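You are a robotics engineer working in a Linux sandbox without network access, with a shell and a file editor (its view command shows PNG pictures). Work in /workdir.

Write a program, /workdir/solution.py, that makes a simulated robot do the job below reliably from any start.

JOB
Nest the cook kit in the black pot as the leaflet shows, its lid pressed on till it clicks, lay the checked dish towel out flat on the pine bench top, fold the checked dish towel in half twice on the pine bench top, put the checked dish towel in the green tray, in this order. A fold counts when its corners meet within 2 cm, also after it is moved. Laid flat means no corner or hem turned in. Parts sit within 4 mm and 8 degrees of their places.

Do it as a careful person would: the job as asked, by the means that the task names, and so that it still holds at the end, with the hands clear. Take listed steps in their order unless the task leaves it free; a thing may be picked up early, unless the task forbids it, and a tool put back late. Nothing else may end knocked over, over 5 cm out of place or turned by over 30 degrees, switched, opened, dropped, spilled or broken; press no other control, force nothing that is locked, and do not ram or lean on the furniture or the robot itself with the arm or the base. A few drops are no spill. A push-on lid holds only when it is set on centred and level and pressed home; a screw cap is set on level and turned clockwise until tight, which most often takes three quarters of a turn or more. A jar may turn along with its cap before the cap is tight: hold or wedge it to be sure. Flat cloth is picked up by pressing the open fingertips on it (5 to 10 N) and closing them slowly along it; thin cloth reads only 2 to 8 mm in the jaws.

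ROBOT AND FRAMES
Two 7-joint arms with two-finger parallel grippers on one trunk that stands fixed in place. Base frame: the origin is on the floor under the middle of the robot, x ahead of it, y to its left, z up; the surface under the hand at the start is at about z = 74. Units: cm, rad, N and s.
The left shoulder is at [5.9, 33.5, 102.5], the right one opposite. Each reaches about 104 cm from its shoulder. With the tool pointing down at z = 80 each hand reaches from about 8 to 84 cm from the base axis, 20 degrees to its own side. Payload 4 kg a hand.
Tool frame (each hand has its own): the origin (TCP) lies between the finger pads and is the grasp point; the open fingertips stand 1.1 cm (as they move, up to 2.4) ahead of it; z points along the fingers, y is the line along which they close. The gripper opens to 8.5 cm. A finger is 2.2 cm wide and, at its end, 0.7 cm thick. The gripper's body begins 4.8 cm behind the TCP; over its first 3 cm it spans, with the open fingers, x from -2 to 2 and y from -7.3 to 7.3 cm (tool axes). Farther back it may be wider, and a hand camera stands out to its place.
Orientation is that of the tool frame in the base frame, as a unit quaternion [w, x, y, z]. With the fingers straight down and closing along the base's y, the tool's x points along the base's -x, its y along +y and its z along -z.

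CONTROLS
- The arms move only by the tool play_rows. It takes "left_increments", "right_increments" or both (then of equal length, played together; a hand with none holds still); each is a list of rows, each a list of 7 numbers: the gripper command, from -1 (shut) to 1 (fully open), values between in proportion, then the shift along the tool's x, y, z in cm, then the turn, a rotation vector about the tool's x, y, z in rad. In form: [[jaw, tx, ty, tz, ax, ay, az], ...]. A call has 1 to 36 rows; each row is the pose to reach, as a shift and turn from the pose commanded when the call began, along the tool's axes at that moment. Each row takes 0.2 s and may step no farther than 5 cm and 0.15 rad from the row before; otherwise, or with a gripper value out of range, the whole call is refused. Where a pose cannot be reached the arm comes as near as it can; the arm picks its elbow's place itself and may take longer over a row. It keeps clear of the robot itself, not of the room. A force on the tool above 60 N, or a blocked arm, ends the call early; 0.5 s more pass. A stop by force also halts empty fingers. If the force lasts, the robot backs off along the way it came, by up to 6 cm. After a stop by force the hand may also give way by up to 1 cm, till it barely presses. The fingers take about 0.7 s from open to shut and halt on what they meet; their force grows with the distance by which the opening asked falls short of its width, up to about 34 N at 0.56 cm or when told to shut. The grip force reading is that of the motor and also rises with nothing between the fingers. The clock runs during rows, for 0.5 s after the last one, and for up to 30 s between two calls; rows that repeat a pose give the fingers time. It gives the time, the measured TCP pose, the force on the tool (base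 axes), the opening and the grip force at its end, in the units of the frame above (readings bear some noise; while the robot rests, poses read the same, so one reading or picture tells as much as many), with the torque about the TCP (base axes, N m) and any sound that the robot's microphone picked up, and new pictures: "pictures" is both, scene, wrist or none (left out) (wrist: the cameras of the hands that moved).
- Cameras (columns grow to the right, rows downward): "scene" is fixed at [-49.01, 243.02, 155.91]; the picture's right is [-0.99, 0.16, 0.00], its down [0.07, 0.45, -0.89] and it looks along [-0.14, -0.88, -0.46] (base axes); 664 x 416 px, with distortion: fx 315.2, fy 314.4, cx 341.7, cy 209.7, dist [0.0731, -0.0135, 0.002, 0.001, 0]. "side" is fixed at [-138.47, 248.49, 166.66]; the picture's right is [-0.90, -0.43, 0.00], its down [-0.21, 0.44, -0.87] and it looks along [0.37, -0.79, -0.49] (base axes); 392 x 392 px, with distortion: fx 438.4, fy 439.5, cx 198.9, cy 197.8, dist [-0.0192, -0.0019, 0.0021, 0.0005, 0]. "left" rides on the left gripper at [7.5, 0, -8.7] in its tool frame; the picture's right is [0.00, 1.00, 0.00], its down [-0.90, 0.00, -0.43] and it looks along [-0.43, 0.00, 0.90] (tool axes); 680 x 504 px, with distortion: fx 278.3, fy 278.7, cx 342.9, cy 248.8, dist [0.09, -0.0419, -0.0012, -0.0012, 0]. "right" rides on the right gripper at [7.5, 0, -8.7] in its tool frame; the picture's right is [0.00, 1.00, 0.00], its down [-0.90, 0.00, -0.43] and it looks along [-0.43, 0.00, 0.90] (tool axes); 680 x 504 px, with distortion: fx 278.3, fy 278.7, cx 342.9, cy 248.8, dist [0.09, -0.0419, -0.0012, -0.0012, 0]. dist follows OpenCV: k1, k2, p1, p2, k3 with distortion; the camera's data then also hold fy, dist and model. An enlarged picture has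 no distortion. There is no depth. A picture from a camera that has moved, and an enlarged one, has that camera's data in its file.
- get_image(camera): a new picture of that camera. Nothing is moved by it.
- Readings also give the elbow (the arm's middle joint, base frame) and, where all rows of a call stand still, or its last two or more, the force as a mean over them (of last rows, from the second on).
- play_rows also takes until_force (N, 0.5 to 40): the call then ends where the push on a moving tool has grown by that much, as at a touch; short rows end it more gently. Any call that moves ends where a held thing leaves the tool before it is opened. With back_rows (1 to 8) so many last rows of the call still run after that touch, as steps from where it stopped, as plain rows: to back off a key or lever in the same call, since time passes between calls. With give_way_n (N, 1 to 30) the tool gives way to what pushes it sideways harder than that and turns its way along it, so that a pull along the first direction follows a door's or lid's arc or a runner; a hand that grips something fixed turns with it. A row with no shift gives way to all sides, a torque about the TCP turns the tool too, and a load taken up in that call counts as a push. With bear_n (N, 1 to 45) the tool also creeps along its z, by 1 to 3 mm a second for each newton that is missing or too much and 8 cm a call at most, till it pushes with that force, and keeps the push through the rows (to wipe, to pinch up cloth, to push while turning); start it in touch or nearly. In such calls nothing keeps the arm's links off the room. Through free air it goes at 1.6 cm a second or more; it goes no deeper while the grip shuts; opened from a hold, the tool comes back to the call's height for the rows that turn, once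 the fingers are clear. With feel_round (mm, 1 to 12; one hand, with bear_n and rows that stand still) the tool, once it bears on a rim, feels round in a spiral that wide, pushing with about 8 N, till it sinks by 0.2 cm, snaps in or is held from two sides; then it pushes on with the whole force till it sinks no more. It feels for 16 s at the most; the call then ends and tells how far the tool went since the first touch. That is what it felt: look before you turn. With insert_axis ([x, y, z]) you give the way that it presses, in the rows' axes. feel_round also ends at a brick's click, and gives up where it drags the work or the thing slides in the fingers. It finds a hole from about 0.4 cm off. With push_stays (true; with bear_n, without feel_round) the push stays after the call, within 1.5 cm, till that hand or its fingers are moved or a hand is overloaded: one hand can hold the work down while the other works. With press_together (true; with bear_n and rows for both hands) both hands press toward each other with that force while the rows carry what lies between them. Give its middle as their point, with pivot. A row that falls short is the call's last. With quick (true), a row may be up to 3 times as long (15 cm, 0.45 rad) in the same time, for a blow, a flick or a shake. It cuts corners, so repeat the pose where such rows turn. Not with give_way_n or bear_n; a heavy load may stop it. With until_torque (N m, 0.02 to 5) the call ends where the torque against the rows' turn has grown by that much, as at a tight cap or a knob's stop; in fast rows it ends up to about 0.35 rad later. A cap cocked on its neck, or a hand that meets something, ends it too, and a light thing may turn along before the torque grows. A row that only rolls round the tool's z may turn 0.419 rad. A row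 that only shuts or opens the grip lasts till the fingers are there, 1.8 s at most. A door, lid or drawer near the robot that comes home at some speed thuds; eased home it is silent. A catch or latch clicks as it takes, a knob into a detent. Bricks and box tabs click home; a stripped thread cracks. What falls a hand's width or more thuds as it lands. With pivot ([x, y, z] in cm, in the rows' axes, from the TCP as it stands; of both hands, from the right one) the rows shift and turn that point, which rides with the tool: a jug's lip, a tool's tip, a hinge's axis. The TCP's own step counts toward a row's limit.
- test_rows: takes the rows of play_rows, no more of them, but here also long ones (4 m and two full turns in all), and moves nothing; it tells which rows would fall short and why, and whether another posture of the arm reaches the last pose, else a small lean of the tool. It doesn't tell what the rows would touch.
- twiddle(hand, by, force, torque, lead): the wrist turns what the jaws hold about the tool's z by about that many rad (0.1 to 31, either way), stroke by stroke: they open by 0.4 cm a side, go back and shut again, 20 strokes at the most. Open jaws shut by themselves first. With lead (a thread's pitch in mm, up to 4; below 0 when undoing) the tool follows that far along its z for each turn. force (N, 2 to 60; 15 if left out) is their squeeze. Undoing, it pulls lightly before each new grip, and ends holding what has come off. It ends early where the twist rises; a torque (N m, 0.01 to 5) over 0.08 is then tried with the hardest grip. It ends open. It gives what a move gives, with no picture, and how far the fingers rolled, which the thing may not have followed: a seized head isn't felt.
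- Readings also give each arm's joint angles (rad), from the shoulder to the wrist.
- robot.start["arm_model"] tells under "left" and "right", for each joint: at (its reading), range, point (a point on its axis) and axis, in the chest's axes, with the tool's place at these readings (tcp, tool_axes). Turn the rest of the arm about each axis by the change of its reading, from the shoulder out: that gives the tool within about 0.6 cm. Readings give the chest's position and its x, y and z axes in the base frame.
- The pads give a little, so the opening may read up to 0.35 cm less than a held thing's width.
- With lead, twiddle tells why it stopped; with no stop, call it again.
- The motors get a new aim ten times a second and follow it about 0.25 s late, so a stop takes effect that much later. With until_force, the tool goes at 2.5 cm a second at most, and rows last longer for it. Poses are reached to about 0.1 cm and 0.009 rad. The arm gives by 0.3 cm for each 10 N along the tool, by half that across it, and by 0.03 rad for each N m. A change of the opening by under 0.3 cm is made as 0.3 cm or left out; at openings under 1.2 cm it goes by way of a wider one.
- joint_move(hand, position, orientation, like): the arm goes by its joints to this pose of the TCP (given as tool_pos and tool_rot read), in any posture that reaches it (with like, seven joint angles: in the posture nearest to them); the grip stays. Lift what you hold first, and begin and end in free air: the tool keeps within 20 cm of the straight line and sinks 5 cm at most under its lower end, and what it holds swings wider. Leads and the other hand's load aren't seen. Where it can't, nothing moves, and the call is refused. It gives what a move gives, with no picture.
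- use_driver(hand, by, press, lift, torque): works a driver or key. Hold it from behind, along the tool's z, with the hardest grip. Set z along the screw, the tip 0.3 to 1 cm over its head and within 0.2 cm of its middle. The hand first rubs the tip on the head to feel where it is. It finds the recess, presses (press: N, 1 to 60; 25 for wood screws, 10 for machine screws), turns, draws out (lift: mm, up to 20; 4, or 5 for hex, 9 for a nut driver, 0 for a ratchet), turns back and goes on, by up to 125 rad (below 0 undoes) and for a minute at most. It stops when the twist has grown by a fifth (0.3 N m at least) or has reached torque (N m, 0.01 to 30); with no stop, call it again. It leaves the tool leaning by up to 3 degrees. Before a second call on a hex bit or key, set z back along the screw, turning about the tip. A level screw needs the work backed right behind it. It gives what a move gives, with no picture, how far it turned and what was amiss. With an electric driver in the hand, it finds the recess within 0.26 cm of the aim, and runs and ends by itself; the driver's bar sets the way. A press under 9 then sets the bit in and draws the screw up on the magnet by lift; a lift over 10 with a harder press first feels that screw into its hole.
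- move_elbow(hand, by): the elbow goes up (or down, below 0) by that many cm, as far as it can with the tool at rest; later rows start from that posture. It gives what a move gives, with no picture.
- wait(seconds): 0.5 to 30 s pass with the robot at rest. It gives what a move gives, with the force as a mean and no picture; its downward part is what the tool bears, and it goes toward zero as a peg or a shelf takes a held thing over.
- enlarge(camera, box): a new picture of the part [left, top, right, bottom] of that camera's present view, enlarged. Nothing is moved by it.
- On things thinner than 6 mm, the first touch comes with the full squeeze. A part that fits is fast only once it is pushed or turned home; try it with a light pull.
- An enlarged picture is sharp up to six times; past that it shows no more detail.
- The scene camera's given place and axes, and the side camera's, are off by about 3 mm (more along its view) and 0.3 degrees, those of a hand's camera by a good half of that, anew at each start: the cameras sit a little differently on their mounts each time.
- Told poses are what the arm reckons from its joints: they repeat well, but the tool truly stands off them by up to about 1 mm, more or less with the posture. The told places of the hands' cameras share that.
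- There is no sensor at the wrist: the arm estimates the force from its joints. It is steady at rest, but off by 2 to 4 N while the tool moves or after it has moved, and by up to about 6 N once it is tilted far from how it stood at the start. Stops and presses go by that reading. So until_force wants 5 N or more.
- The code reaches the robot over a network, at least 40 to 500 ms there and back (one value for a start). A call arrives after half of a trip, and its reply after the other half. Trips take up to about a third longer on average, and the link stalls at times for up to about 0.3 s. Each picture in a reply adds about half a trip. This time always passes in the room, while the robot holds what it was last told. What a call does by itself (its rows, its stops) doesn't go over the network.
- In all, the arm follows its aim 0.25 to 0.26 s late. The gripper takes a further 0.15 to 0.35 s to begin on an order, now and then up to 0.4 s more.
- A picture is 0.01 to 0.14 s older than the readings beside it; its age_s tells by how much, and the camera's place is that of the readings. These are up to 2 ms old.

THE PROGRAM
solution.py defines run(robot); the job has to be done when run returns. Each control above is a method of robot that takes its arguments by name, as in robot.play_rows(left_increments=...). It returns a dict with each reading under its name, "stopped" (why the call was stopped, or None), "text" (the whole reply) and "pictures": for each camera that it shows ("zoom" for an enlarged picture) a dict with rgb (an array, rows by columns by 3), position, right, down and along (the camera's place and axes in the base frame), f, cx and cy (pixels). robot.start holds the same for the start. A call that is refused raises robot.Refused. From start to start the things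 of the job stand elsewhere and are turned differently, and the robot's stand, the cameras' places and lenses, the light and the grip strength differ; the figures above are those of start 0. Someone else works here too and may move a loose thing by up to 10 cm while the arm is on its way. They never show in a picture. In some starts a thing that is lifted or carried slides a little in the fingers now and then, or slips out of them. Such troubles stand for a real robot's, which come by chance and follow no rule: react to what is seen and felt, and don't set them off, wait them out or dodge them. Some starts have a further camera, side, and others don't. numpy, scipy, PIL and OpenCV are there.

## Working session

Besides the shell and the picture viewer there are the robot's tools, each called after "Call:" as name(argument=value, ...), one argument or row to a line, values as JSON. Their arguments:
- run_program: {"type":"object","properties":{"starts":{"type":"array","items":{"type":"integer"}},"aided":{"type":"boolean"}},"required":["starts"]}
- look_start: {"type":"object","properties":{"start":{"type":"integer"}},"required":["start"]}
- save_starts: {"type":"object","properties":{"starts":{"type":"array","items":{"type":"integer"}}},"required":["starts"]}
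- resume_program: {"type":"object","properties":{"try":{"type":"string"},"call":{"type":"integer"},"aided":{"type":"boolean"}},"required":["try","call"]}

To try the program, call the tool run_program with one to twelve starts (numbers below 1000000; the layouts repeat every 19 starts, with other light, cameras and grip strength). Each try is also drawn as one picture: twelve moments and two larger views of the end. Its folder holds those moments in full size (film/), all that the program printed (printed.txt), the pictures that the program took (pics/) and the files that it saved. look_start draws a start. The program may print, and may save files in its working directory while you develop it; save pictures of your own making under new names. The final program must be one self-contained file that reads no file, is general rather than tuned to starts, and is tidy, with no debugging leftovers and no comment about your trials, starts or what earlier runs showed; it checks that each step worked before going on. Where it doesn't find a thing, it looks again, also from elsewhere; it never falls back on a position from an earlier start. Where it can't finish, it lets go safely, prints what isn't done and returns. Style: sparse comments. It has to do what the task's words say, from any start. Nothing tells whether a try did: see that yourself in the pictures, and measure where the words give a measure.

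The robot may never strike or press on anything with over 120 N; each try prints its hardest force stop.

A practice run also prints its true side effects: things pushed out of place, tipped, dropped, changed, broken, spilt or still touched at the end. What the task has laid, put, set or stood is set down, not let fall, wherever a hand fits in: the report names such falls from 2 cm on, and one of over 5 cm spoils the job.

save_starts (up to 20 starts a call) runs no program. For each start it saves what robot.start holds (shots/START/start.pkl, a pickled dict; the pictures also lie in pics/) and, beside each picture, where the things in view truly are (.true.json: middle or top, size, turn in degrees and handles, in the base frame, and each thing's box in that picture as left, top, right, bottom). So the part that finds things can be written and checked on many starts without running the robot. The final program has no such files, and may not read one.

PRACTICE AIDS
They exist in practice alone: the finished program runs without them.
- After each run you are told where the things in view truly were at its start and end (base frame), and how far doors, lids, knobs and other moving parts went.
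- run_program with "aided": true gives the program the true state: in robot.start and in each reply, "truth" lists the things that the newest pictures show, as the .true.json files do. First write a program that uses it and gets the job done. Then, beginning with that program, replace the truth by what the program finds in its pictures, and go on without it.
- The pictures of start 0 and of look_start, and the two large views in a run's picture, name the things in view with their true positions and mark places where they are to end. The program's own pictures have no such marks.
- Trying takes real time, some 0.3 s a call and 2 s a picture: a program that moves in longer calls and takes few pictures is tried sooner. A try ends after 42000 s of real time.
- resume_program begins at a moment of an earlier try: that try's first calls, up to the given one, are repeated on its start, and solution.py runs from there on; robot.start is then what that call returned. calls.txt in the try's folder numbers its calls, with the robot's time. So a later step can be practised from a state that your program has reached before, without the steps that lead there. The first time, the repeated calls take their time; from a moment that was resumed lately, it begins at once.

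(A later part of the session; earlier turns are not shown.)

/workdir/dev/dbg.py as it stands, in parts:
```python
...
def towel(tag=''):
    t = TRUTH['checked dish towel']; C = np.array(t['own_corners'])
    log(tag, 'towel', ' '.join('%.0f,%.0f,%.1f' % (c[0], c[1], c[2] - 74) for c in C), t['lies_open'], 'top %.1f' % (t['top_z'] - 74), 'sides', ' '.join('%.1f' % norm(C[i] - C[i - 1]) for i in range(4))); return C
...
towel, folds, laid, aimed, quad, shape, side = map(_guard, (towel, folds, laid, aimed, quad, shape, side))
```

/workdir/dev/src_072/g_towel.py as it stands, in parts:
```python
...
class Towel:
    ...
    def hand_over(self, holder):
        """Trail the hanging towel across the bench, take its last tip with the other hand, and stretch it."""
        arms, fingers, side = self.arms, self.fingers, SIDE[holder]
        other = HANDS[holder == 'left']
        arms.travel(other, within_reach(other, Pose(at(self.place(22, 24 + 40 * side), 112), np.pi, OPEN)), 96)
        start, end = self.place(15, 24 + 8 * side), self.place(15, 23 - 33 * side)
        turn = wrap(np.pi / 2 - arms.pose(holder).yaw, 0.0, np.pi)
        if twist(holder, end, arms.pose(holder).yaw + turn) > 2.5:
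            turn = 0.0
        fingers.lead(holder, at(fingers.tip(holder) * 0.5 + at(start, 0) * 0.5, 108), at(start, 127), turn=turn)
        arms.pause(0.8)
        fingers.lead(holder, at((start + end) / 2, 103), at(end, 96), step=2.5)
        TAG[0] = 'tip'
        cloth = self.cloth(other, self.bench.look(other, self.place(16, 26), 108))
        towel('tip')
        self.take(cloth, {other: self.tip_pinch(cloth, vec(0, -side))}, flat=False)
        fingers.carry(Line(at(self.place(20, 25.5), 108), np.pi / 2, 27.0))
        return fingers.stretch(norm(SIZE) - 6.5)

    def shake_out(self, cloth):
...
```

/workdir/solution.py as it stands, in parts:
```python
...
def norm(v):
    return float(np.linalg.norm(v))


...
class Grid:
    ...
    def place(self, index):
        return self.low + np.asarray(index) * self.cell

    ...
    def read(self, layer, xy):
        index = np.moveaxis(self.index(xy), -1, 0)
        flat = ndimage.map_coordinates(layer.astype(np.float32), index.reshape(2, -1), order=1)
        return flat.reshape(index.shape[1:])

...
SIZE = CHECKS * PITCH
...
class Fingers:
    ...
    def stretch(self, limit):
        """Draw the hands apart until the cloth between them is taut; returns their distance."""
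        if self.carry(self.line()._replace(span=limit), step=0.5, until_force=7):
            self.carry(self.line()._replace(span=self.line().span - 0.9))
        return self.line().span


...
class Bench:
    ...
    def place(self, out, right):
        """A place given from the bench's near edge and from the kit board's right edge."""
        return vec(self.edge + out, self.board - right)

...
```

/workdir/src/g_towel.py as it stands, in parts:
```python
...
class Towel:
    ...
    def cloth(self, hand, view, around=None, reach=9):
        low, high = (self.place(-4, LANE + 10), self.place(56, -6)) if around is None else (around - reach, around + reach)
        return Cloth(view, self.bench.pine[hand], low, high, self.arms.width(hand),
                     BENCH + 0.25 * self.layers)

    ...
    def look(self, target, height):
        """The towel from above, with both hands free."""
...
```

```bash
cd /workdir && sed -n 1010,1500p solution.py
```

```text
    def innermost(self):
        return self.grid.peak(ndimage.distance_transform_edt(self.mask))[0]

    def outline(self):
        return rectangle(self.points)


def sheet_fit(lattice, cell, reach=0.8):
    """The place of a lattice cell and the steps along columns and rows there, from the crossings round it."""
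    cells = np.argwhere(np.isfinite(lattice[..., 0]))
    weight = np.exp(-np.linalg.norm(cells - cell, axis=1) / reach)[:, None]
    terms = np.column_stack([np.ones(len(cells)), cells - cell])
    return np.linalg.lstsq(terms * weight, lattice[tuple(cells.T)] * weight, rcond=None)[0]


def facing(lattice):
    """The lattice of a folded towel with its columns from left to right and its rows from near to far."""
    if min(lattice.shape[:2]) < 2:
        return lattice
    _, right, onward = sheet_fit(lattice, np.array(lattice.shape[:2]) / 2)
    return lattice[::-1 if right[1] > 0 else 1, ::-1 if onward[0] < 0 else 1]


def sheet_corners(lattice, found):
    """The corners of a whole lattice: as found where they lie flat, else where they belong."""
    corners = []
    for signs in ((1, 1), (1, -1), (-1, 1), (-1, -1)):
        place, *steps = sheet_fit(lattice, np.where(np.array(signs) > 0, 0, CHECKS - 1))
        hems = tuple(sign * unit(step) for sign, step in zip(signs, steps))
        missing = np.isnan(lattice[::signs[0], ::signs[1], 0][:2, :2])
        spare = Corner(place - PITCH / 2 * (hems[0] + hems[1]), hems, 0.25 + 0.06 * missing.sum())
        near = [corner for corner in found if norm(corner.tip - spare.tip) < 2 and not missing[0, 0]]
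        corners.append(near[0] if near else spare)
    return corners


def upper_corner(lattice, found):
    """The farthest corner of the layer that lies on top, or None if too little of that shows."""
    if np.isfinite(lattice[..., 0]).sum() < 8 or min(lattice.shape[:2]) < 2:
        return None
    place, *steps = sheet_fit(lattice, np.unravel_index(np.nanargmax(lattice[..., 0]), lattice.shape[:2]))
    hems = tuple(-np.sign(step[0]) * unit(step) for step in steps)
    spare = Corner(place - PITCH / 2 * (hems[0] + hems[1]), hems, 0.25)
    return next((corner for corner in found if norm(corner.tip - spare.tip) < 5), spare)


# ---------------------------------------------------------------- handling cloth

# Two pinches on a level line: its middle, its direction from the right hand to the left, and its length.
Line = namedtuple('Line', 'middle angle span')


class Upset(Exception):
    """The cloth has moved, was missed or has slipped."""


def tip_pose(hand, tip, yaw, gap, lean=(0.0, 0.0)):
    """The pose that has the fingertips at this place, leaning further if it must to reach."""
    pose = Pose(tip, yaw, gap, lean)
    for _ in range(2):
        pose = within_reach(hand, pose.but(p=tip - pose.matrix[:, 2] * tip_ahead(gap), lean=lean))
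    return pose.but(p=tip - pose.matrix[:, 2] * tip_ahead(gap))


def finger_pose(lower_tip, yaw, gap, lean):
    """The leaning pose that has the tip of the lower finger at this place."""
    pose = Pose(lower_tip, yaw, gap, lean)
    _, closing, ahead = pose.matrix.T
    return pose.but(p=lower_tip + closing * np.sign(closing[2]) * gap / 2 - ahead * tip_ahead(gap))


def pinch_pose(hand, place, yaw, gap, obstacles, slack=0.7, lean=0.0):
    """The nearest pose to this one that keeps both fingertips level on the bench; None if there is none."""
    choices = [(more, turn) for more in np.arange(-12, 13) * 0.05 for turn in np.linspace(-slack, slack, 15)]
    for more, turn in sorted(choices, key=lambda pair: abs(pair[0]) + abs(pair[1])):
        pose = Pose(at(place, BENCH + 0.2), yaw + turn, gap, (lean + more) * heading(yaw + turn))
        pose = pose.but(p=pose.p + vec(0, 0, 1.1 * abs(np.sin(lean + more))) - pose.matrix[:, 2] * tip_ahead(gap))
        if reachable(hand, pose) and clearance(pose, obstacles) > 0.8:
            return pose
    return None


def least_twisted(hand, angle, stations):
    """This angle or its opposite, whichever winds the wrist less at the stations (place, turn by then)."""
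    return min((angle, angle + np.pi), key=lambda yaw: max(twist(hand, xy, yaw + turn) for xy, turn in stations))


class Fingers:
    """Pinches, carries and lays cloth."""

    def __init__(self, arms):
        self.arms = arms

    def tip(self, hand):
        pose = self.arms.pose(hand)
        return pose.p + pose.matrix[:, 2] * tip_ahead(self.arms.width(hand))

    def holding(self, hand):
        return self.arms.gap[hand] == 0 and self.arms.width(hand) > 0.08

    def stroke(self, hands, gap, press, rows):
        """Open or close steadily with the fingertips pressed on the bench."""
        paths = {}
        for hand in hands:
            here = self.arms.pose(hand)
            paths[hand] = [here.but(p=here.p - here.matrix[:, 2] * (tip_ahead(now) - tip_ahead(here.gap)), gap=now)
                           for now in [*np.linspace(here.gap, gap, rows + 1)[1:], gap]]
        self.arms.play(paths, bear_n=press)
        self.arms.gap.update(dict.fromkeys(hands, gap))

    def press(self, poses, force):
        """Set the fingertips down on the cloth."""
        arms = self.arms
        arms.both({hand: within_reach(hand, pose.shifted(z=3)) for hand, pose in poses.items()})
        arms.both({hand: pose.shifted(z=0.2) for hand, pose in poses.items()}, step=0.5, until_force=force + 4)
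        arms.play({hand: [arms.pose(hand).but(gap=pose.gap)] * 7 for hand, pose in poses.items()}, bear_n=force)

    def pinch(self, poses, press, thinnest=0.165, thickest=0.62):
        """Press the open fingertips on the cloth and close them along it; returns the hands that hold."""
        arms, hands = self.arms, list(poses)
        self.press(poses, press)
        self.stroke(hands, 0.0, press, 10)
        arms.both({hand: arms.pose(hand).shifted(z=0.4) for hand in hands})
        for _ in range(4):
            weak = [hand for hand in hands if self.holding(hand) and (arms.squeeze(hand) < 15 or arms.width(hand) > thickest)]
            if not weak:
                break
            arms.jaws(weak, [max(arms.width(hand) for hand in weak) + 0.4, 0.0, 0.0])
        return [hand for hand in hands if self.holding(hand) and arms.width(hand) > thinnest]

    def spread(self, hands, gap, wipes=None):
        """Let go on the bench, smoothing out what was pinched up, and lift the hands."""
        arms = self.arms
        arms.jaws(hands, [0.0] * 4, bear_n=3)
        self.stroke(hands, gap, 3, 6)
        if wipes:
            arms.both({hand: arms.pose(hand).shifted(*wipes[hand]) for hand in hands}, step=0.5, bear_n=3)
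        self.withdraw(hands)

    def withdraw(self, hands, rise=9.0):
        self.arms.both({hand: within_reach(hand, self.arms.pose(hand).shifted(z=rise)) for hand in hands}, step=2.5)

    def line(self):
        left, right = self.tip('left'), self.tip('right')
        return Line((left + right) / 2, wrap(angle_of(left - right), np.pi / 2), norm((left - right)[:2]))

    def check(self, hands, stopped):
        if not all(self.holding(hand) for hand in hands) or stopped and 'force on the tool changed' not in stopped:
            raise Upset(stopped)

    def lead(self, hand, *tips, turn=0.0, step=4.0):
        """Move one pinch through these places."""
        yaw = self.arms.pose(hand).yaw + turn
        self.check([hand], self.arms.move(hand, *[tip_pose(hand, tip, yaw, self.arms.gap[hand]) for tip in tips], step=step))

    def carry(self, *lines, step=3.0, **options):
        """Move both pinches through these lines; the hands turn with the line."""
        here = self.line()
        start = {hand: self.arms.pose(hand) for hand in HANDS}
        turns = {hand: start[hand].yaw - here.angle for hand in HANDS}
        slope = self.tip('left')[2] - here.middle[2]
        paths = {hand: [] for hand in HANDS}
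        for goal in lines:
            swing = abs(goal.angle - here.angle)
            length = norm(goal.middle - here.middle) + (swing * here.span + abs(goal.span - here.span)) / 2
            count = int(np.ceil(max((length + abs(slope)) / step, swing / 0.09, 1)))
            for t in np.arange(1, count + 1) / count:
                middle, angle, span = (a + (b - a) * t for a, b in zip(here, goal))
                for hand in HANDS:
                    tip = middle + SIDE[hand] * at(heading(angle) * span / 2, slope * (1 - t))
                    lean = self.splay(hand, angle, span, tip[2])
                    paths[hand].append(tip_pose(hand, tip, angle + turns[hand], self.arms.gap[hand], lean))
            here, slope = goal, 0.0
        stopped = self.arms.play(paths, **options)
        self.check(HANDS, stopped)
        return stopped

    @staticmethod
    def splay(hand, angle, span, z=BENCH):
        """The lean that keeps two arms apart when their pinches are close, or raised one behind the other."""
        close = heading(angle) * 0.2 * ramp(span, 24, 19)
        behind = vec(0, 0.25) * np.cos(angle) ** 2 * ramp(z - BENCH, 5, 16)
        return -SIDE[hand] * (close + behind)

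    def stretch(self, limit):
        """Draw the hands apart until the cloth between them is taut; returns their distance."""
        if self.carry(self.line()._replace(span=limit), step=0.5, until_force=7):
            self.carry(self.line()._replace(span=self.line().span - 0.9))
        return self.line().span


# ---------------------------------------------------------------- the bench and the tray

TRAY_SIDE, TRAY_RIM, TRAY_FLOOR = 29.0, BENCH + 3.0, BENCH + 0.4
LANE = 54.0

Tray = namedtuple('Tray', 'centre turn')


def find_tray(view, pine):
    """The middle and turn of what the picture shows of the green tray, and whether that is all of it."""
    grid = Grid((5, -105), (95, 10), 0.2)
    colours, seen = view.sample(grid.points(TRAY_RIM))
    tint = tints(colours, pine)
    green = seen & (tint[..., BLUE] < -0.08) & (tint[..., RED] < -0.22)
    labels, _ = ndimage.label(ndimage.binary_opening(green, iterations=2))
    cells = grid.xy[labels == np.bincount(labels[labels > 0], minlength=2)[1:].argmax() + 1]
    if len(cells) * grid.cell ** 2 < 100:
        return None, False
    centre, way, sides = rectangle(cells)
    return Tray(centre, wrap(angle_of(way), 0.0, np.pi / 2)), abs(sides - TRAY_SIDE).max() < 1.6


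def brightening(view, pine, grid, axis):
    """The change of lightness across each line of the grid, as a median along the line."""
    colours, seen = view.sample(grid.points(BENCH))
    light = np.where(seen, tints(colours, pine)[..., LIGHT], np.nan)
    change = np.roll(light, -3, axis) - np.roll(light, 3, axis)
    profile = np.median(np.nan_to_num(change), axis=1 - axis)
    profile[:3] = profile[-3:] = 0
    return ndimage.uniform_filter1d(profile, 3)


class Bench:
    """Knows the free part of the bench top, and slides the tray out of it and back."""

    def __init__(self, arms, pot, left_pine):
        self.arms, self.pot = arms, pot
        self.pine = {'left': left_pine}
        self.edge = self.board = self.tray = self.home = None

    def place(self, out, right):
        """A place given from the bench's near edge and from the kit board's right edge."""
        return vec(self.edge + out, self.board - right)

    def look(self, hand, target, height, yaw=np.pi):
        self.arms.travel(hand, aimed_pose(hand, target, height, yaw), 92)
        view = self.arms.look(hand)
        self.pine.setdefault(hand, pine_colour(view))
        return view

    def survey(self):
        """Find the bench's near edge and the board's right edge."""
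        for target in (vec(40, -16), vec(34, -6), vec(46, -24)):
            view = self.look('right', self.pot * vec(0, 1) + target, 126)
            grid = Grid((12, self.pot[1] - 40), (42, self.pot[1] - 4), 0.25)
            rise = brightening(view, self.pine['right'], grid, 0)
            self.edge = grid.xy[np.flatnonzero(rise > 0.2).max(initial=3) - 3, 0, 0]
            grid = Grid((self.edge + 6, self.pot[1] - 26), (self.edge + 30, self.pot[1] + 10), 0.25)
            fall = -brightening(view, self.pine['right'], grid, 1)
            self.board = grid.xy[0, np.argmax(fall > 0.6 * fall.max()) + 3, 1]
            if rise.max() > 0.2 and fall.max() > 0.13:
                return
        raise Failed('the free part of the bench is not found')

    def locate_tray(self, guess):
        for offset in ((0, 0), (0, 0), (0, 0), (0, -12), (0, 0), (6, 12), (0, 0)):
            aim = guess + offset
            tray, whole = find_tray(self.look('right', aim, 126), self.pine['right'])
            if whole and norm(tray.centre - aim) < 7:
                return tray
            guess = tray.centre if tray else guess
        raise Failed('the tray is not found')

    @staticmethod
    def rim_grip(tray, gap):
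        """The right hand's pose astride the middle of the tray's left rim."""
        rim = tray.centre + across(heading(tray.turn)) * (TRAY_SIDE / 2 - 0.2)
        return Pose(at(rim, TRAY_RIM - 1.6 + tip_ahead(0.0)), tray.turn + np.pi, gap)

    def slide_tray(self, goal):
        """Take the tray by its rim and slide it to the goal."""
        arms = self.arms
        for _ in range(6):
            self.tray = tray = self.locate_tray(self.tray.centre)
            if norm(tray.centre - goal.centre) < 1.5 and abs(tray.turn - goal.turn) < 0.08:
                return
            grip = self.rim_grip(tray, 3.0)
            arms.travel('right', within_reach('right', grip.shifted(z=3)), 88)
            if not arms.move('right', within_reach('right', grip), step=0.5, until_force=7):
                arms.jaws(['right'], [0.0] * 2)
                if 0.12 < arms.width('right') < 1.0:
                    self.home = self.home or tray
                    stages = [Tray(tray.centre + (goal.centre - tray.centre) * vec(min(2 * t, 1), t),
                                   tray.turn + (goal.turn - tray.turn) * t) for t in (0.5, 1.0)]
                    arms.move('right', *[within_reach('right', self.rim_grip(stage, 0.0)) for stage in stages], step=1.5)
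                    self.tray = goal
                arms.jaws(['right'], [1.6] * 2)
            arms.move('right', within_reach('right', arms.pose('right').shifted(z=8)))
        raise Failed('the tray does not slide')

    def bring_tray(self, right):
        """Set the tray square and in easy reach, its left rim this far from the board."""
        self.tray = self.tray or Tray(self.place(20, 55), 0.0)
        self.slide_tray(Tray(vec(max(45.0, self.edge + 15), self.board - right - TRAY_SIDE / 2), 0.0))

    def return_tray(self):
        if self.home:
            self.slide_tray(self.home)


# ---------------------------------------------------------------- the towel

# A pinch: where, the way its ridge runs, the opening, the hand's places and turns later on
# (None: the camera points against the ridge's way), how far it may turn to fit, and its lean along the ridge.
Pinch = namedtuple('Pinch', 'place ridge gap stations slack lean', defaults=[(), 0.7, 0.0])


class Towel:
    """Lays the towel flat in the lane between the kit board and the tray, folds it and puts it away."""

    INSET, SKEW, OVERHANG, BITE = 3.0, 0.2, 3.0, 2.2
    MENDABLE = 15
    PATIENCE = 3600.0

    def __init__(self, arms, bench):
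        self.arms, self.bench, self.fingers = arms, bench, Fingers(arms)
        self.place = bench.place
        self.left_limit = min(bench.board, 4.0)
        self.random = np.random.default_rng(0)
        self.calibrated = False
        self.layers, self.loose, self.beneath = 1, None, None
        self.lane_clear, self.searches = False, 0
        self.lays, self.pulls, self.hems_tried = 0, 0, []
        self.fewest_faults, self.bunched = self.MENDABLE, False
        self.obstacles = [(bench.pot, LID.radius, BOARD + LID.seat + 1.0), (bench.pot, 1.5, BOARD + 10.0)]

    # ------------------------------------------------------------ looking

    def cloth(self, hand, view, around=None, reach=9):
        low, high = (self.place(-4, LANE + 10), self.place(56, -6)) if around is None else (around - reach, around + reach)
        return Cloth(view, self.bench.pine[hand], low, high, self.arms.width(hand),
                     BENCH + 0.25 * self.layers)

    def park(self):
        self.arms.travel('left', within_reach('left', Pose(at(self.place(14, -18), 104), 2.4, OPEN)), 96)

    def look(self, target, height):
        """The towel from above, with both hands free."""
        self.park()
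        cloth = self.cloth('right', self.bench.look('right', target, height))
        if cloth.area > 100 and (widened(cloth.grid, cloth.mask, 2.8) & ~cloth.seen).any():
            middle = (cloth.points.min(0) + cloth.points.max(0)) / 2
            cloth = self.cloth('right', self.bench.look('right', middle + vec(1.5, 0), height + 1))
        return cloth

    def calibrate(self, hand, place):
        """Find a camera's mounting error from two opposite views of the flat towel."""
        views = []
        for turn in (-np.pi / 2, np.pi / 2):
            self.arms.travel(hand, within_reach(hand, Pose(at(place, BENCH + 11), easy_yaw(hand, place) + turn, OPEN)), 85)
            views.append(self.cloth(hand, self.arms.look(hand), place))
        shift = views[1].shift_from(views[0], place)
        if shift is not None and norm(shift) < 1.2:
            self.arms.mount[hand] -= self.arms.matrix(hand).T @ at(shift / 2, 0)

    def get_ready(self, hand):
        """Bring a free hand to its side of the lane, with the arm in its plain posture."""
        pose = within_reach(hand, Pose(at(self.place(18, 26 - 26 * SIDE[hand]), 100), np.pi, OPEN))
        self.arms.travel(hand, pose, 96)
        self.arms.square_up(hand, pose)

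    def prepare_fold(self):
        for hand in HANDS[::-1]:
            if not self.calibrated:
                self.calibrate(hand, self.place(18, 26 - 12 * SIDE[hand]))
                self.fingers.withdraw([hand], 12)
            self.get_ready(hand)
        self.calibrated = True

    def in_lane(self, places, margin=2.5):
        out, right = (np.asarray(places) - self.place(0, 0)).T * vec(1, -1).reshape(2, *[1] * (np.ndim(places) - 1))
        return (out > margin - 0.5) & (out < 50 - margin) & (right > margin) & (right < LANE - margin)

    # ------------------------------------------------------------ taking hold

    def pose_for(self, hand, pinch):
        yaw = pinch.ridge
        if pinch.stations is not None:
            yaw = least_twisted(hand, yaw, [(pinch.place, 0.0), *pinch.stations])
        lean = pinch.lean * np.cos(yaw - pinch.ridge)
        return pinch_pose(hand, pinch.place, yaw, pinch.gap, self.obstacles, pinch.slack, lean)

    def poses_for(self, pinches):
        poses = {hand: self.pose_for(hand, pinch) for hand, pinch in pinches.items()}
        if any(pose is None for pose in poses.values()):
            raise Upset('out of reach')
        return poses

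    def approach(self, poses):
        """Bring the open hands over their poses."""
        high = {hand: pose.shifted(z=16) for hand, pose in poses.items()}
        if len(poses) == 2:
            angle = angle_of(poses['left'].p - poses['right'].p)
            high = {hand: pose.but(lean=pose.lean + self.fingers.splay(hand, angle, 30, pose.p[2])) for hand, pose in high.items()}
        self.arms.both({hand: within_reach(hand, pose) for hand, pose in high.items()},
                       {hand: within_reach(hand, pose.shifted(z=8)) for hand, pose in poses.items()})

    def aim(self, cloth, pinches, flat=True):
        """Go over the pinches and correct them from there; raises Upset if the cloth has moved meanwhile."""
        poses = self.poses_for(pinches)
        self.approach(poses)
        for hand, pinch in pinches.items():
            near = self.cloth(hand, self.arms.look(hand), pinch.place)
            shift = near.shift_from(cloth, pinch.place) if flat else np.zeros(2)
            if shift is None or near.grid.read(widened(near.grid, near.mask, 1.5), pinch.place[None])[0] < 0.5:
                raise Upset('moved')
            poses[hand] = poses[hand].shifted(*shift)
        return poses

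    def take(self, cloth, pinches, flat=True):
        """Pinch the cloth as it was seen."""
        poses = self.aim(cloth, pinches, flat)
        inward = {hand: 0.6 * heading(pinch.ridge) * (pinch.stations is not None) for hand, pinch in pinches.items()}
        for attempt in range(3):
            for hand in self.fingers.pinch(poses, 9 + attempt):
                del poses[hand]
            if not poses:
                return
            gap = max(pose.gap for pose in poses.values())
            self.fingers.spread(list(poses), gap)
            poses = {hand: pose.shifted(*inward[hand]).but(gap=gap + 0.6) for hand, pose in poses.items()}
        raise Upset('missed')

    def corner_pinch(self, corner, stations=()):
        inward = unit(corner.hems[0] + corner.hems[1])
        return Pinch(corner.tip + self.INSET * inward, angle_of(inward), 4.0, stations)

    def tip_pinch(self, cloth, outward, stations=()):
        """A pinch at the cloth's farthest tip this way."""
        points = cloth.points[self.in_lane(cloth.points, 1.0)]
        if len(points) < 200:
            raise Upset('not in view')
        tip = points[np.argmax(points @ outward)]
        inward = unit(points[np.linalg.norm(points - tip, axis=1) < 7].mean(0) - tip)
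        return Pinch(tip + 2.6 * inward, angle_of(inward), 5.0, stations)

    def put_down(self):
        """Lay whatever is still held in the lane, and free both hands."""
        arms, fingers = self.arms, self.fingers
        holders = [hand for hand in HANDS if fingers.holding(hand)]
        if holders and max(fingers.tip(hand)[2] for hand in holders) < BENCH + 2:
            fingers.spread(holders, 4.0)
            holders = []
        for hand in HANDS:
            if hand not in holders[-1:]:
                arms.jaws([hand], [OPEN])
                self.step_aside(hand)
        for hand in holders[-1:]:
            start, end = self.place(28, 24 + 10 * SIDE[hand]), self.place(20, 24 - 10 * SIDE[hand])
            yaw = arms.pose(hand).yaw
            tips = at(fingers.tip(hand), 116), at(start, 122), at(end, BENCH + 8), at(end, BENCH + 2)
            for tip in tips:
                arms.move(hand, tip_pose(hand, tip, yaw, 0.0))
            arms.jaws([hand], [5.0] * 2)
            fingers.withdraw([hand], 14)

    # ------------------------------------------------------------ laying it flat

    def step_aside(self, hand):
        pose = Pose(at(self.place(22, 24 - 40 * SIDE[hand]), 112), np.pi, OPEN)
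        self.arms.travel(hand, within_reach(hand, pose), 96)

    def trail(self, holder, short):
        """Trail the hanging towel across the lane; returns what the other hand sees of it there."""
        arms, fingers, side = self.arms, self.fingers, SIDE[holder]
        other = OTHER[holder]
        self.step_aside(other)
        start, end = self.place(15, 24 + 8 * side), self.place(15, 23 - (20 if short else 33) * side)
        turn = wrap(np.pi / 2 - arms.pose(holder).yaw, 0.0, np.pi)
        if twist(holder, end, arms.pose(holder).yaw + turn) > 2.5:
            turn = 0.0
        fingers.lead(holder, at(fingers.tip(holder) * 0.5 + at(start, 0) * 0.5, 108), at(start, 118 if short else 127), turn=turn)
        arms.pause(0.8)
        fingers.lead(holder, at((start + end) / 2, 90 if short else 103), at(end, 80 if short else 96), step=2.5)
        cloth = self.cloth(other, self.bench.look(other, self.place(16, 23 + 7 * side if short else 26), 108))
        return cloth

    def hand_over(self, holder, short=False):
        """Take the towel's last tip with the other hand and stretch it; returns the hands' distance.

        If the towel hangs too short for two hands, the first one lets go of it, and the distance is zero.
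        """
        arms, fingers, outward = self.arms, self.fingers, vec(0, -SIDE[holder])
        cloth = self.trail(holder, short)
        roomy = ((cloth.points - fingers.tip(holder)[:2]) @ outward > 25).any()
        if not roomy and not short:
            return self.hand_over(holder, True)
        if not roomy:
            fingers.lead(holder, at(fingers.tip(holder), BENCH + 2))
            arms.jaws([holder], [5.0] * 2)
```

```bash
cd /workdir && sed -n 1500,1975p solution.py
```

```text
            arms.jaws([holder], [5.0] * 2)
            self.step_aside(holder)
        self.take(cloth, {OTHER[holder]: self.tip_pinch(cloth, outward)}, flat=False)
        if not roomy:
            return 0.0
        slack = np.clip(norm(fingers.tip('left') - fingers.tip('right')), 20.0, 27.0)
        fingers.carry(Line(at(self.place(20, 25.5), 108), np.pi / 2, slack))
        span = fingers.stretch(norm(SIZE) - 6.5)
        return span

    def shake_out(self, cloth):
        """From any heap: get two opposite corners, then two neighbouring ones, and lay the towel by those."""
        arms, fingers = self.arms, self.fingers
        corners = [corner for corner in cloth.corners() if self.in_lane(corner.tip) and corner.flaw < 0.15]
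        # Where layers lie together, a corner would bring them all up; the middle gives only the top one.
        pinches = [Pinch(cloth.innermost(), np.pi, 4.0)] if self.bunched else []
        pinches += [self.corner_pinch(corner) for corner in corners]
        pinches += [self.tip_pinch(cloth, heading(angle)) for angle in np.pi / 2 + self.random.normal(0, 0.4) + np.arange(6)]
        pinches = [pinch for pinch in pinches if self.pose_for('left', pinch) is not None]
        if not pinches:
            raise Upset('out of reach')
        self.step_aside('right')
        self.take(cloth, {'left': pinches[0]}, flat=False)
        short, self.bunched = self.bunched, False
        span = self.hand_over('left', short)
        for holder, enough in zip(HANDS[::-1] * 2, (45, 45, 37, 37)):
            if span >= enough:
                break
            if span:
                fingers.carry(fingers.line()._replace(span=min(span, 26.0)))
                arms.jaws([OTHER[holder]], [5.0] * 2)
            span = self.hand_over(holder)
        if not span:
            raise Upset('tangled')
        if span < 45:
            self.lay(1, 1)
            return
        fingers.carry(Line(at(self.place(40, 25.5), 107), np.pi / 2, span - 0.5))
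        arms.pause(0.8)
        fingers.carry(*[Line(at(self.place(out, 25.5), z), np.pi / 2, span - 0.5) for out, z in ((22, 87), (7, 79))], step=2.5)
        arms.jaws(['left'], [5.0] * 2)
        fingers.withdraw(['left'], 14)
        cloth = self.cloth('left', self.bench.look('left', self.place(26, 24), 112))
        held, stations = fingers.tip('right')[:2], [(self.place(0, 6), 0.7), (self.place(36, 6), 0.7)]
        corner = upper_corner(cloth.lattice(), cloth.corners())
        if corner is None or corner.tip[0] < held[0] + 10 or not self.in_lane(corner.tip):
            raise Upset('no free corner')
        self.take(cloth, {'left': self.corner_pinch(corner, stations)})
        self.lay(np.argmax(np.array(corner.hems) @ (held - corner.tip)), 1)

    def lay(self, hem, way):
        """Hang the towel from the held hem and draw it onto the bench, away from the robot (way 1) or toward it."""
        fingers = self.fingers
        right, depth = 5.3 + SIZE[hem] / 2, SIZE[1 - hem]

        def line(out, rise, span):
            return Line(at(self.place(out, right), BENCH + rise), np.pi / 2, span)

        fingers.carry(line(24, depth - 6, min(fingers.line().span, SIZE[hem] - 9)))
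        span = fingers.stretch(SIZE[hem] - 6.3)
        if way > 0:
            end = depth + 1 - 4.0 * (hem == 0)
            fingers.carry(line(12, depth + 2, span), line(-4, depth + 2, span), line(-4, depth - 7, span))
        else:
            end = 6.0
            fingers.carry(line(36, depth + 2, span), line(48, depth + 1, span))
            self.arms.pause(1.0)
        fingers.carry(line(end - 9 * way, 8, span), line(end + 0.5 * way, 3.5, span), line(end - 1.2 * way, 0.6, span + 0.3), step=2.0)
        fingers.spread(HANDS, 4.3, {hand: (3.3 * way, 2.2 * SIDE[hand]) for hand in HANDS})

    def best_hem(self, corners):
        """The two neighbouring corners to lay the towel by: (hem, way, pinches), or None."""
        options = []
        for a, b in permutations(corners, 2):
            for hem in (0, 1):
                along, length = unit(b.tip - a.tip), norm(b.tip - a.tip)
                inward = a.hems[1 - hem] + b.hems[1 - hem]
                if min(a.hems[hem] @ along, -b.hems[hem] @ along) < 0.8 or norm(inward) < 1.4 \
                        or not 0.72 < length / SIZE[hem] < 1.06:
                    continue
                way, turn = np.sign(across(along) @ -inward), wrap(np.pi / 2 - angle_of(-along))
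                stations = [(self.place(out, 6), turn) for out in (0, 40)], [(self.place(out, 38), turn) for out in (0, 40)]
                pinches = {hand: self.corner_pinch(*pair) for hand, pair in zip(HANDS, zip((a, b), stations))}
                if abs(turn) < (2.0 if way > 0 else 1.0) and all(
                        self.in_lane(pinch.place, 2.0) and self.pose_for(hand, pinch) for hand, pinch in pinches.items()):
                    cost = a.flaw + b.flaw + 0.03 * abs(turn) + 0.25 * (way < 0) - 0.03 * hem + self.random.normal(0, 0.02)
                    cost += 0.1 * (hem in self.hems_tried[-1:])
                    options.append((cost, hem, way, pinches))
        return min(options, key=lambda option: option[0])[1:] if options else None

    def lay_out(self, cloth, lattice):
        self.lays, self.pulls, self.fewest_faults = self.lays + 1, 0, self.MENDABLE
        corners = cloth.corners()
        if lattice.shape[:2] == tuple(CHECKS):
            corners = sheet_corners(lattice, corners)
        choice = self.best_hem(corners) if len(self.hems_tried) < 4 and np.isfinite(lattice[..., 0]).sum() > 50 else None
        if choice:
            self.hems_tried.append(choice[0])
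            self.take(cloth, choice[2])
            self.lay(*choice[:2])
        else:
            self.hems_tried.clear()
            self.shake_out(cloth)

    @staticmethod
    def diagonals(lattice):
        """The ends of the shorter diagonal of the flat towel, and by how much it is shorter."""
        ends = [sheet_fit(lattice, cell * (CHECKS - 1))[0] for cell in np.array([(0, 0), (1, 1), (0, 1), (1, 0)])]
        short, long = sorted((ends[:2], ends[2:]), key=lambda pair: norm(pair[0] - pair[1]))
        return short, norm(long[0] - long[1]) - norm(short[0] - short[1])

    def stroke_apart(self, strokes, gap):
        """Press lightly on two opposite corners, and stroke each from its place by its shift."""
        arms = self.arms
        if not self.in_lane([place + shift for place, shift in strokes], 1.8).all():
            raise Upset('out of reach')
        strokes = dict(zip(HANDS, sorted(strokes, key=lambda stroke: -stroke[0][1])))
        poses = self.poses_for({hand: Pinch(place, angle_of(shift), gap, (), 1.2) for hand, (place, shift) in strokes.items()})
        self.approach(poses)
        self.fingers.press(poses, 3)
        arms.both({hand: arms.pose(hand).shifted(*shift) for hand, (_, shift) in strokes.items()}, step=0.3, bear_n=3)
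        self.fingers.withdraw(HANDS)

    def pull_square(self, lattice):
        """Stroke the skewed towel outward along its shorter diagonal."""
        (a, b), lack = self.diagonals(lattice)
        self.stroke_apart([(end - 2.7 * way, (0.3 + 0.5 * lack) * way) for end, way in ((a, unit(a - b)), (b, unit(b - a)))], 2.0)

    def pull_pleat(self, cloth, lattice):
        """Stroke the worst corner out to where it belongs, while the opposite one is held."""
        worst = np.argmax([corner.flaw for corner in sheet_corners(lattice, cloth.corners())])
        cell = np.array(divmod(worst, 2)) * (CHECKS - 1)
        goal, opposite = (sheet_fit(lattice, end, 20.0)[0] for end in (cell, CHECKS - 1 - cell))
        way = unit(goal - opposite)
        reach = cloth.points @ way
        place = cloth.points[reach > reach.max() - 2.4].mean(0)
        self.stroke_apart([(place, goal + 1.8 * way - place), (opposite + 2.7 * way, -0.2 * way)], 1.0)

    # ------------------------------------------------------------ folding

    def middle_pinches(self, lattice):
        """Pinches at the two ends of the flat towel's middle line, both ridges along it."""
        ends = [sheet_fit(lattice, (column, 5))[0] for column in (0, 8)]
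        left, right = sorted(ends, key=lambda end: -end @ heading(0.75 * np.pi))
        ridge, span = angle_of(left - right), norm(left - right)
        return {hand: Pinch(end, ridge, 4.8, None, 0.15, float(self.fingers.splay(hand, 0.0, span)[0]))
                for hand, end in zip(HANDS, (left, right + 0.18 * across(heading(ridge))))}

    def flatten_crease(self, hand, onward):
        """Let go of a standing crease and tip it over."""
        self.arms.jaws([hand], [2.0] * 2)
        self.arms.move(hand, self.arms.pose(hand).shifted(*onward * 2.6), step=0.7)
        self.fingers.withdraw([hand])

    def fold_first(self, cloth, lattice):
        """Lift the towel by its middle line and draw it on askew, so that one corner juts over the bench's edge.

        The left hand keeps its end of the crease.
        """
        arms, fingers, edge, onward = self.arms, self.fingers, self.bench.edge, heading(self.SKEW)
        self.take(cloth, self.middle_pinches(lattice))
        here, high = fingers.line(), BENCH + SIZE[1] / 2 + 2
        end = vec(edge - self.OVERHANG + onward @ (SIZE[1] / 2 - 1.5, SIZE[0] / 2), self.left_limit - 22.5)

        def line(back, z, turn=0.0):
            return Line(at(end - back * onward, z), np.pi / 2 + turn, here.span)

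        off = (end[0] - edge + 3) / onward[0]
        fingers.carry(here._replace(middle=at(here.middle, high)), line(off - 15, high), line(off, high), step=2.5)
        arms.pause(0.8)
        fingers.carry(line(off, high - 7), *[line(back, BENCH + rise, self.SKEW) for back, rise in ((7, 4), (1, 1.5), (0, 0.8))], step=1.5)
        self.layers, self.lays, self.hems_tried = 2, 0, []
        self.flatten_crease('right', onward)

    def halved(self):
        """The corner that juts out, if the towel lies in two neat layers."""
        cloth = self.cloth('right', self.bench.look('right', vec(self.bench.edge + 10, self.left_limit - 27), 112))
        lattice = facing(cloth.lattice())
        if lattice.shape[0] != CHECKS[0] or lattice.shape[1] < 5 or np.isnan(lattice[:, :4, 0]).sum() > 4:
            raise Upset('not halved')
        juts = [cloth.jut(lattice[:, 1:3]), cloth.jut(lattice[::-1, :2]), cloth.jut(lattice.swapaxes(0, 1))]
        place, right, onward = sheet_fit(lattice, (0, 0.5))
        tip = place - unit(right) * (PITCH / 2 + juts[0]) - onward
        if max(juts) > 1.1 or not 1.8 < self.bench.edge - tip[0] < 5:
            raise Upset('not halved')
        return Corner(tip, (unit(lattice[-2, 1] - lattice[1, 1]), unit(onward)), 0.0)

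    def scoop(self, corner):
        """Slip a finger under all layers of a jutting corner and grip them; returns how far from the near hem."""
        arms, onward, way, bite = self.arms, corner.hems[1], heading(self.SKEW - np.pi / 2), self.BITE
        for attempt in range(3):
            inset = (self.bench.edge - 1.4 - 0.3 * attempt - corner.tip[0] - way[0] * bite) / onward[0]
            low = 0.5 * attempt - 4.2

            def pose(depth, rise, gap=OPEN, out=0.0, lean=0.8 - 0.07 * attempt):
                lower_tip = at(corner.tip + onward * inset + way * depth - (out, 0), BENCH + rise)
                return finger_pose(lower_tip, np.pi + self.SKEW, gap, way * lean)

            arms.move('right', within_reach('right', pose(0, 12, lean=0.3)), pose(-1.2, 1), step=3.0)
            if arms.move('right', pose(-1.2, low), pose(bite, low), step=0.6, until_force=8):
                arms.move('right', pose(-1.5, -1), pose(-1.5, 3), step=1.0)
                continue
            lifting = [pose(bite - 0.9 * t ** 2, low - (low + 0.5) * t, OPEN - 2.5 * t, 0.4 * t ** 2) for t in np.arange(1, 7) / 6]
            closing = [pose(bite - 0.9 + t, 1.6 * t - 0.5, 6 - 6 * t, 0.4 - 0.4 * t) for t in np.minimum(np.arange(1, 12) / 7, 1)]
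            arms.play({'right': lifting + closing})
            if 0.1 < arms.width('right') + 0.0025 * arms.squeeze('right') - 0.082 * self.layers < 0.4:
                return inset
            arms.play({'right': [*closing[6::-1], *lifting[::-1], pose(bite, low)]})
            arms.move('right', pose(-1.2, low), pose(-1.5, 3), step=1.0)
        raise Upset('missed')

    def slip_out(self, shift):
        """Let go of a scooped corner and draw the lower finger out from under it."""
        arms = self.arms
        here = arms.pose('right')
        arms.play({'right': [finger_pose(self.fingers.tip('right'), here.yaw, gap, here.lean) for gap in (1.0, 2.0, 2.0, 2.0)]})
        arms.move('right', arms.pose('right').shifted(*shift), step=0.7)
        self.fingers.withdraw(['right'], 5)

    def leave_corner(self, rest):
        """Pin the turned corner with the left hand, while the right one slips out from under it and smooths it."""
        arms, (left, onward) = self.arms, rest.hems

        def move(hand, lean, *stations, **options):
            tips = [at(rest.tip + 1.1 * onward + inward * left, BENCH + rise) for inward, rise in stations]
            arms.move(hand, *[tip_pose(hand, tip, angle_of(onward) + np.pi, 0.0, lean * left) for tip in tips], **options)

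        move('left', -0.5, (16.5, 10))
        move('left', -0.8, (7.7, 5))
        move('left', -0.8, (5.7, 2.5), (5.7, 0.55), step=0.4, until_force=7)
        self.slip_out(-3 * left)
        move('right', 0.7, (0, 5), (2.7, 3.5), step=1.5)
        move('right', 0.7, (2.7, 1.15), (-1, 1.15), step=0.5)
        move('right', 0.7, (-2, 6), step=1.5)
        self.fingers.withdraw(HANDS, 12)

    def resting_corner(self, near):
        """The near right corner of the half that lies on the bench, seen past the half that is held up."""
        cloth = self.cloth('right', self.arms.look('right'), near + vec(5, 3), 14)
        lattice = facing(cloth.lattice())[::-1]
        if min(lattice.shape[:2]) < 2:
            raise Upset('not in view')
        place, left, onward = sheet_fit(lattice, (0, 0))
        found = np.flatnonzero(np.isfinite(lattice[0, :, 0]))
        onward = unit(lattice[0, found[-1]] - lattice[0, found[0]]) if len(found) > 2 else unit(onward)
        jut = cloth.jut(lattice[:, :2])
        return Corner(place - unit(left) * (PITCH / 2 + jut) - onward * PITCH / 2, (across(onward), onward), 0.0)

    def fold_second(self):
        """Turn the left half over like a page, by its corner and by its end of the crease."""
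        arms, fingers = self.arms, self.fingers
        corner = self.halved()
        inset = self.scoop(corner)
        onward = corner.hems[1]
        span = (fingers.tip('left') - fingers.tip('right'))[:2] @ onward
        spin = arms.pose('left').yaw - angle_of(onward)

        def hands(place, rise, onward, lean, turned):
            """The right fingertips at this place, and the left ones along the hem from it."""
            yaw, left = angle_of(onward), across(onward)
            far = place + onward * span
            return {'right': tip_pose('right', at(place, BENCH + rise), yaw + np.pi, 0.0, -left * lean),
                    'left': tip_pose('left', at(far, BENCH + rise - 0.2), yaw + spin + 2.9 * turned, 0.0)}

        def turn(*legs, step=1.5):
            fingers.check(HANDS, arms.both(*legs, step=step))

        square, fold = vec(1, 0), vec(self.bench.edge + 5.5, self.left_limit - 6)
        turn(hands(fingers.tip('right')[:2] + vec(2, 0), 8, onward, 0.7, 0.1), hands(fold + vec(0, 3), 16, square, 0.5, 0.3),
             hands(fold - vec(0, 7), 15.5, square, 0.1, 0.45))
        rest = self.resting_corner(fold - vec(inset - 1, 20))
        left, onward = rest.hems
        end = rest.tip + (inset - 0.4) * onward + 2.7 * left
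        stations = (10, 12, 0.0, 0.55), (6, 8, -0.3, 0.75), (2, 3.6, -0.7, 0.95), (0, 1.4, -0.7, 1.0)
        turn(*[hands(end + short * left, rise, onward, lean, turned) for short, rise, lean, turned in stations], step=1.0)
        self.flatten_crease('left', onward)
        self.leave_corner(rest)
        self.layers, self.loose, self.beneath = 4, vec(-1, -1), rest.tip

    @staticmethod
    def loose_corner(cloth, toward):
        """The corner of the quartered towel where its four corners meet, which lies this way from its middle."""
        lattice = cloth.lattice()
        if min(lattice.shape[:2]) < 2:
            raise Upset('not quartered')
        _, *steps = sheet_fit(lattice, (np.array(lattice.shape[:2]) - 1) / 2)
        place, short, long = sheet_fit(lattice[::-int(np.sign(steps[0] @ toward)), ::-int(np.sign(steps[1] @ toward))], (0.5, 0.5))
        return Corner(place - short - long, (unit(short), unit(long)), 0.0)

    def corners_meet(self, cloth, beneath=None):
        """Look closely at the loose corner for layers that stick out, or that it hides at a known place."""
        tip = self.loose_corner(cloth, self.loose).tip
        near = self.cloth('right', self.bench.look('right', tip - 3 * unit(self.loose), 96), tip - 5 * unit(self.loose), 12)
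        corner = self.loose_corner(near, self.loose)
        spread = np.maximum(near.fan(corner), 0)
        if beneath is not None:
            spread += np.maximum(np.array(corner.hems) @ (beneath - corner.tip), 0)
        return norm(spread) < 1.4 + 0.7 * ramp(self.arms.last['time'] / self.PATIENCE, 0.6, 0.9)

    def quartered(self, cloth):
        lattice = cloth.lattice()
        return (lattice.shape[:2] == tuple(CHECKS // 2) and np.isnan(lattice[..., 0]).sum() < 4
                and abs(cloth.outline()[2] - SIZE / 2).max() < 2.2)

    # ------------------------------------------------------------ into the tray

    def slide(self, corner, tip, long):
        """Press on the middle of the quartered towel and slide it, its loose corners to `tip`, its long hem along `long`."""
        arms = self.arms
        turn = wrap(angle_of(long) - angle_of(corner.hems[1]))
        middles = corner.tip + SIZE / 4 @ corner.hems, tip + SIZE / 4 @ (across(long), long)
        start = pinch_pose('right', middles[0], least_twisted('right', angle_of(corner.hems[0]), [(middles[0], turn / 2)]), OPEN, [], 0.0)
        self.approach({'right': start})
        self.fingers.press({'right': start}, 5)
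        here = arms.pose('right')
        shift = middles[1] - middles[0]
        turned = here.shifted(0.3 * shift[0], shift[1]).but(yaw=here.yaw + turn)
        arms.play(arms.paths([{'right': turned}, {'right': turned.shifted(0.7 * shift[0])}], 0.7, 0.08), bear_n=5)
        self.fingers.withdraw(['right'])

    def bring_to_edge(self, middle):
        """Turn the quartered towel until its loose corner juts over the bench's edge on the left; returns that corner."""
        corner = self.loose_corner(self.look(middle, 112), self.loose)
        goal = vec(self.bench.edge - 2.7, self.left_limit - 12)
        for _ in range(3):
            self.slide(corner, goal, heading(self.SKEW / 2 - np.pi / 2))
            self.loose = vec(-1, 1)
            corner = self.loose_corner(self.look(goal + vec(10, -9), 108), self.loose)
            if abs(corner.tip[0] - goal[0]) < 0.6:
                return corner
        raise Upset('not at the edge')

    def lay_in_tray(self):
        """Hang the towel by its loose corner and draw it along the tray's diagonal, to lie as it lay before."""
        arms, fingers, tray = self.arms, self.fingers, self.bench.tray
        way, tip = heading(0.75 * np.pi), fingers.tip('right')[:2]

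        def pose(place, rise, lean, yaw=1.25 * np.pi):
            return tip_pose('right', at(place, TRAY_FLOOR + rise), yaw, 0.0, lean)

        # With this lean the towel's diagonal hangs straight down, and its wings stay spread.
        hanging = 0.62 * across(way) - 0.12 * way
        start = tray.centre + vec(13, -17.7)
        lifting = (pose(tip - 2 * way, 9, vec(-0.2, -0.75), np.pi + 0.4), pose(tip - 8 * way, 19, hanging),
                   pose(tip - 12 * way, 32, hanging), pose(start, 32, hanging))
        fingers.check(['right'], arms.move('right', *lifting, step=2.5))
        arms.pause(0.8)
        stations = (((0, 0), 28.5, hanging), ((-8.4, 8.5), 25, hanging), ((-17.5, 20.5), 10, hanging - 0.15 * way),
                    ((-20.7, 25.1), 4.0, (-0.1, -0.75), np.pi + 0.35), ((-21.4, 25.8), 2.2, (0.07, -0.75), np.pi + 0.1))
        fingers.check(['right'], arms.move('right', *[pose(start + shift, *rest) for shift, *rest in stations], step=1.5))
        self.slip_out(vec(0, 2.2, 1.2))

    def stow(self, middle):
        """Take the towel by its four corners at the bench's edge and lay it in the tray."""
        self.lane_clear = False
        self.bench.bring_tray(min(LANE, self.bench.board + 39))
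        self.get_ready('right')
        corner = self.bring_to_edge(middle)
        self.scoop(corner._replace(hems=corner.hems[::-1]))
        self.lay_in_tray()

    def look_in_tray(self):
        """The cloth in and round the tray, and how far each of its points lies from the tray's middle lines."""
        self.park()
        tray = self.bench.tray = self.bench.locate_tray(self.bench.tray.centre)
        cloth = self.cloth('right', self.arms.look('right'), tray.centre, 24)
        return cloth, abs((cloth.points - tray.centre) @ np.transpose([heading(tray.turn), across(heading(tray.turn))])).max(1)

    def lies_in_tray(self):
        cloth, distances = self.look_in_tray()
        if cloth.area < 100:
            return False
        return (np.percentile(distances, 99) < TRAY_SIDE / 2 and abs(cloth.outline()[2] - SIZE / 2).max() < 3.5
                and self.corners_meet(cloth))

    def fetch(self, hand, cloth, points):
        """Take the towel by the middle of these of its points, if there are enough, and lay it in the lane."""
        if len(points) > 200:
            place = points[np.linalg.norm(points - points.mean(0), axis=1).argmin()]
            self.take(cloth, {hand: Pinch(place, np.pi, 4.0, None)}, flat=False)
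            self.fingers.lead(hand, at(place, 105))
            self.put_down()
            self.bunched = False

    def search(self):
        """Look for the towel on the kit board, and have the tray looked at next."""
        self.lane_clear, self.searches = False, self.searches + 1
        if self.searches > 4:
            raise Failed('the towel is not found, so it is not folded and put in the tray')
        self.step_aside('right')
        board = self.place(20, -12)
        cloth = self.cloth('left', self.bench.look('left', board, 116), board, 19)
        self.fetch('left', cloth, cloth.points[np.linalg.norm(cloth.points - self.bench.pot, axis=1) > 11])

    # ------------------------------------------------------------ the whole job

    def clear_lane(self):
        if not self.lane_clear:
            if self.bench.tray:
                cloth, distances = self.look_in_tray()
                self.fetch('right', cloth, cloth.points[distances < TRAY_SIDE / 2 - 5])
            self.bench.bring_tray(LANE)
            self.lane_clear = True

    def flatten_and_fold(self):
        """Look at the towel and do what is next on the way to the second fold."""
        cloth = self.look(self.place(26, 24), 130)
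        lattice = cloth.lattice()
        faults, flaw = cloth.faults(lattice)
        if self.in_lane(cloth.points).sum() < 1000:
            self.search()
        elif flaw > 0.16 and faults < self.fewest_faults:
            self.fewest_faults = faults
            self.pull_pleat(cloth, lattice)
        elif faults > 3 or flaw > min(0.18 + 0.01 * self.lays, 0.23):
            self.lay_out(cloth, lattice)
        elif self.pulls < 3 and self.diagonals(lattice)[1] > 0.6 + 0.1 * self.pulls:
            self.pulls += 1
            self.pull_square(lattice)
        else:
            self.prepare_fold()
            self.fold_first(cloth, lattice)
            self.fold_second()

    def put_away(self):
        """Check the folded towel, lay it in the tray and check it there."""
        cloth = self.look(vec(self.bench.edge + 15, self.left_limit - 19), 112)
        if not self.quartered(cloth) or not self.corners_meet(cloth, self.beneath):
            raise Upset('not quartered')
        self.stow(cloth.outline()[0])
        if not self.lies_in_tray():
            raise Upset('not in the tray')

    def start_over(self):
        self.put_down()
        for hand in HANDS:
            self.get_ready(hand)
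        self.layers, self.bunched = 1, self.bunched or self.layers == 4

    def run(self):
        self.park()
        while self.arms.last['time'] < self.PATIENCE:
            try:
                self.clear_lane()
                self.flatten_and_fold()
                if self.layers == 4:
                    self.put_away()
                    return
            except Upset:
                self.start_over()
        raise Failed('the towel is not folded and put in the tray')


# ---------------------------------------------------------------- the job

def run(robot):
    arms = Arms(robot)
    for hand, lookout in zip(HANDS, ((56, 24), (56, -36))):
        arms.square_up(hand, camera_pose(hand, lookout, 126, np.pi))
    pine = pine_colour(arms.look('left'))
    kit = Kit(arms)
    try:
        kit.run()
        bench = Bench(arms, kit.pot, pine)
        bench.survey()
    except Failed as failure:
        print(f'Not done: {failure}; the towel is not laid flat, folded or put in the tray.')
        return
    for step in (Towel(arms, bench).run, bench.return_tray):
        try:
            step()
        except Failed as failure:
            print(f'Not done: {failure}.')
    arms.move('right', within_reach('right', arms.pose('right').shifted(z=10)))
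```

```bash
cd /workdir && cat dev/strip.py; grep -n -B3 -A1 "return cloth$\|return span$" src/g_towel.py
```

```text
import glob, re, ast, sys
src = ''.join(open(f).read() for f in sorted(glob.glob('/workdir/src/*.py')))
dev = re.compile(r"\s*(log|towel|folds|laid|aimed|quad|shape|side|closeups)\(|\s*TAG\[0\] =")
out = ''.join(l for l in src.splitlines(True) if not dev.match(l)).replace('except Upset as upset:', 'except Upset:')
ast.parse(out)
for w in ('TAG', 'TRUTH', 'log(', 'corners_now', 'pick(', 'FIX'):
    for l in out.splitlines():
        if re.search(r'(?<![\w.])' + re.escape(w), l): print('LEFT:', l)
open(sys.argv[1] if len(sys.argv) > 1 else '/workdir/solution.py', 'w').write(out)
44-            middle = (cloth.points.min(0) + cloth.points.max(0)) / 2
45-            cloth = self.cloth('right', self.bench.look('right', middle + vec(1.5, 0), height + 1))
46-        towel(TAG[0])
47:        return cloth
48-
--
180-        TAG[0] = 'tip'
181-        cloth = self.cloth(other, self.bench.look(other, self.place(16, 23 + 7 * side if short else 26), 108))
182-        towel('tip')
183:        return cloth
184-
--
204-        fingers.carry(Line(at(self.place(20, 25.5), 108), np.pi / 2, slack))
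205-        span = fingers.stretch(norm(SIZE) - 6.5)
206-        log('span', span)
207:        return span
208-
```

```bash
cd /workdir && cp -r src dev/src_126 && python3 - <<'E'
p='src/g_towel.py'; s=open(p).read()
a="""        cloth = self.cloth(other, self.bench.look(other, self.place(16, 23 + 7 * side if short else 26), 108))
        towel('tip')
        return cloth
"""
assert a in s
s=s.replace(a,"""        return self.cloth(other, self.bench.look(other, self.place(16, 23 + 7 * side if short else 26), 108))
""")
a="""        span = fingers.stretch(norm(SIZE) - 6.5)
        log('span', span)
        return span
"""
assert a in s
s=s.replace(a,"""        return fingers.stretch(norm(SIZE) - 6.5)
""")
open(p,'w').write(s)
E
python3 dev/strip.py && python3 -m pyflakes solution.py; python3 -c "import solution"
```

```text
python3.13: No module named pyflakes
```

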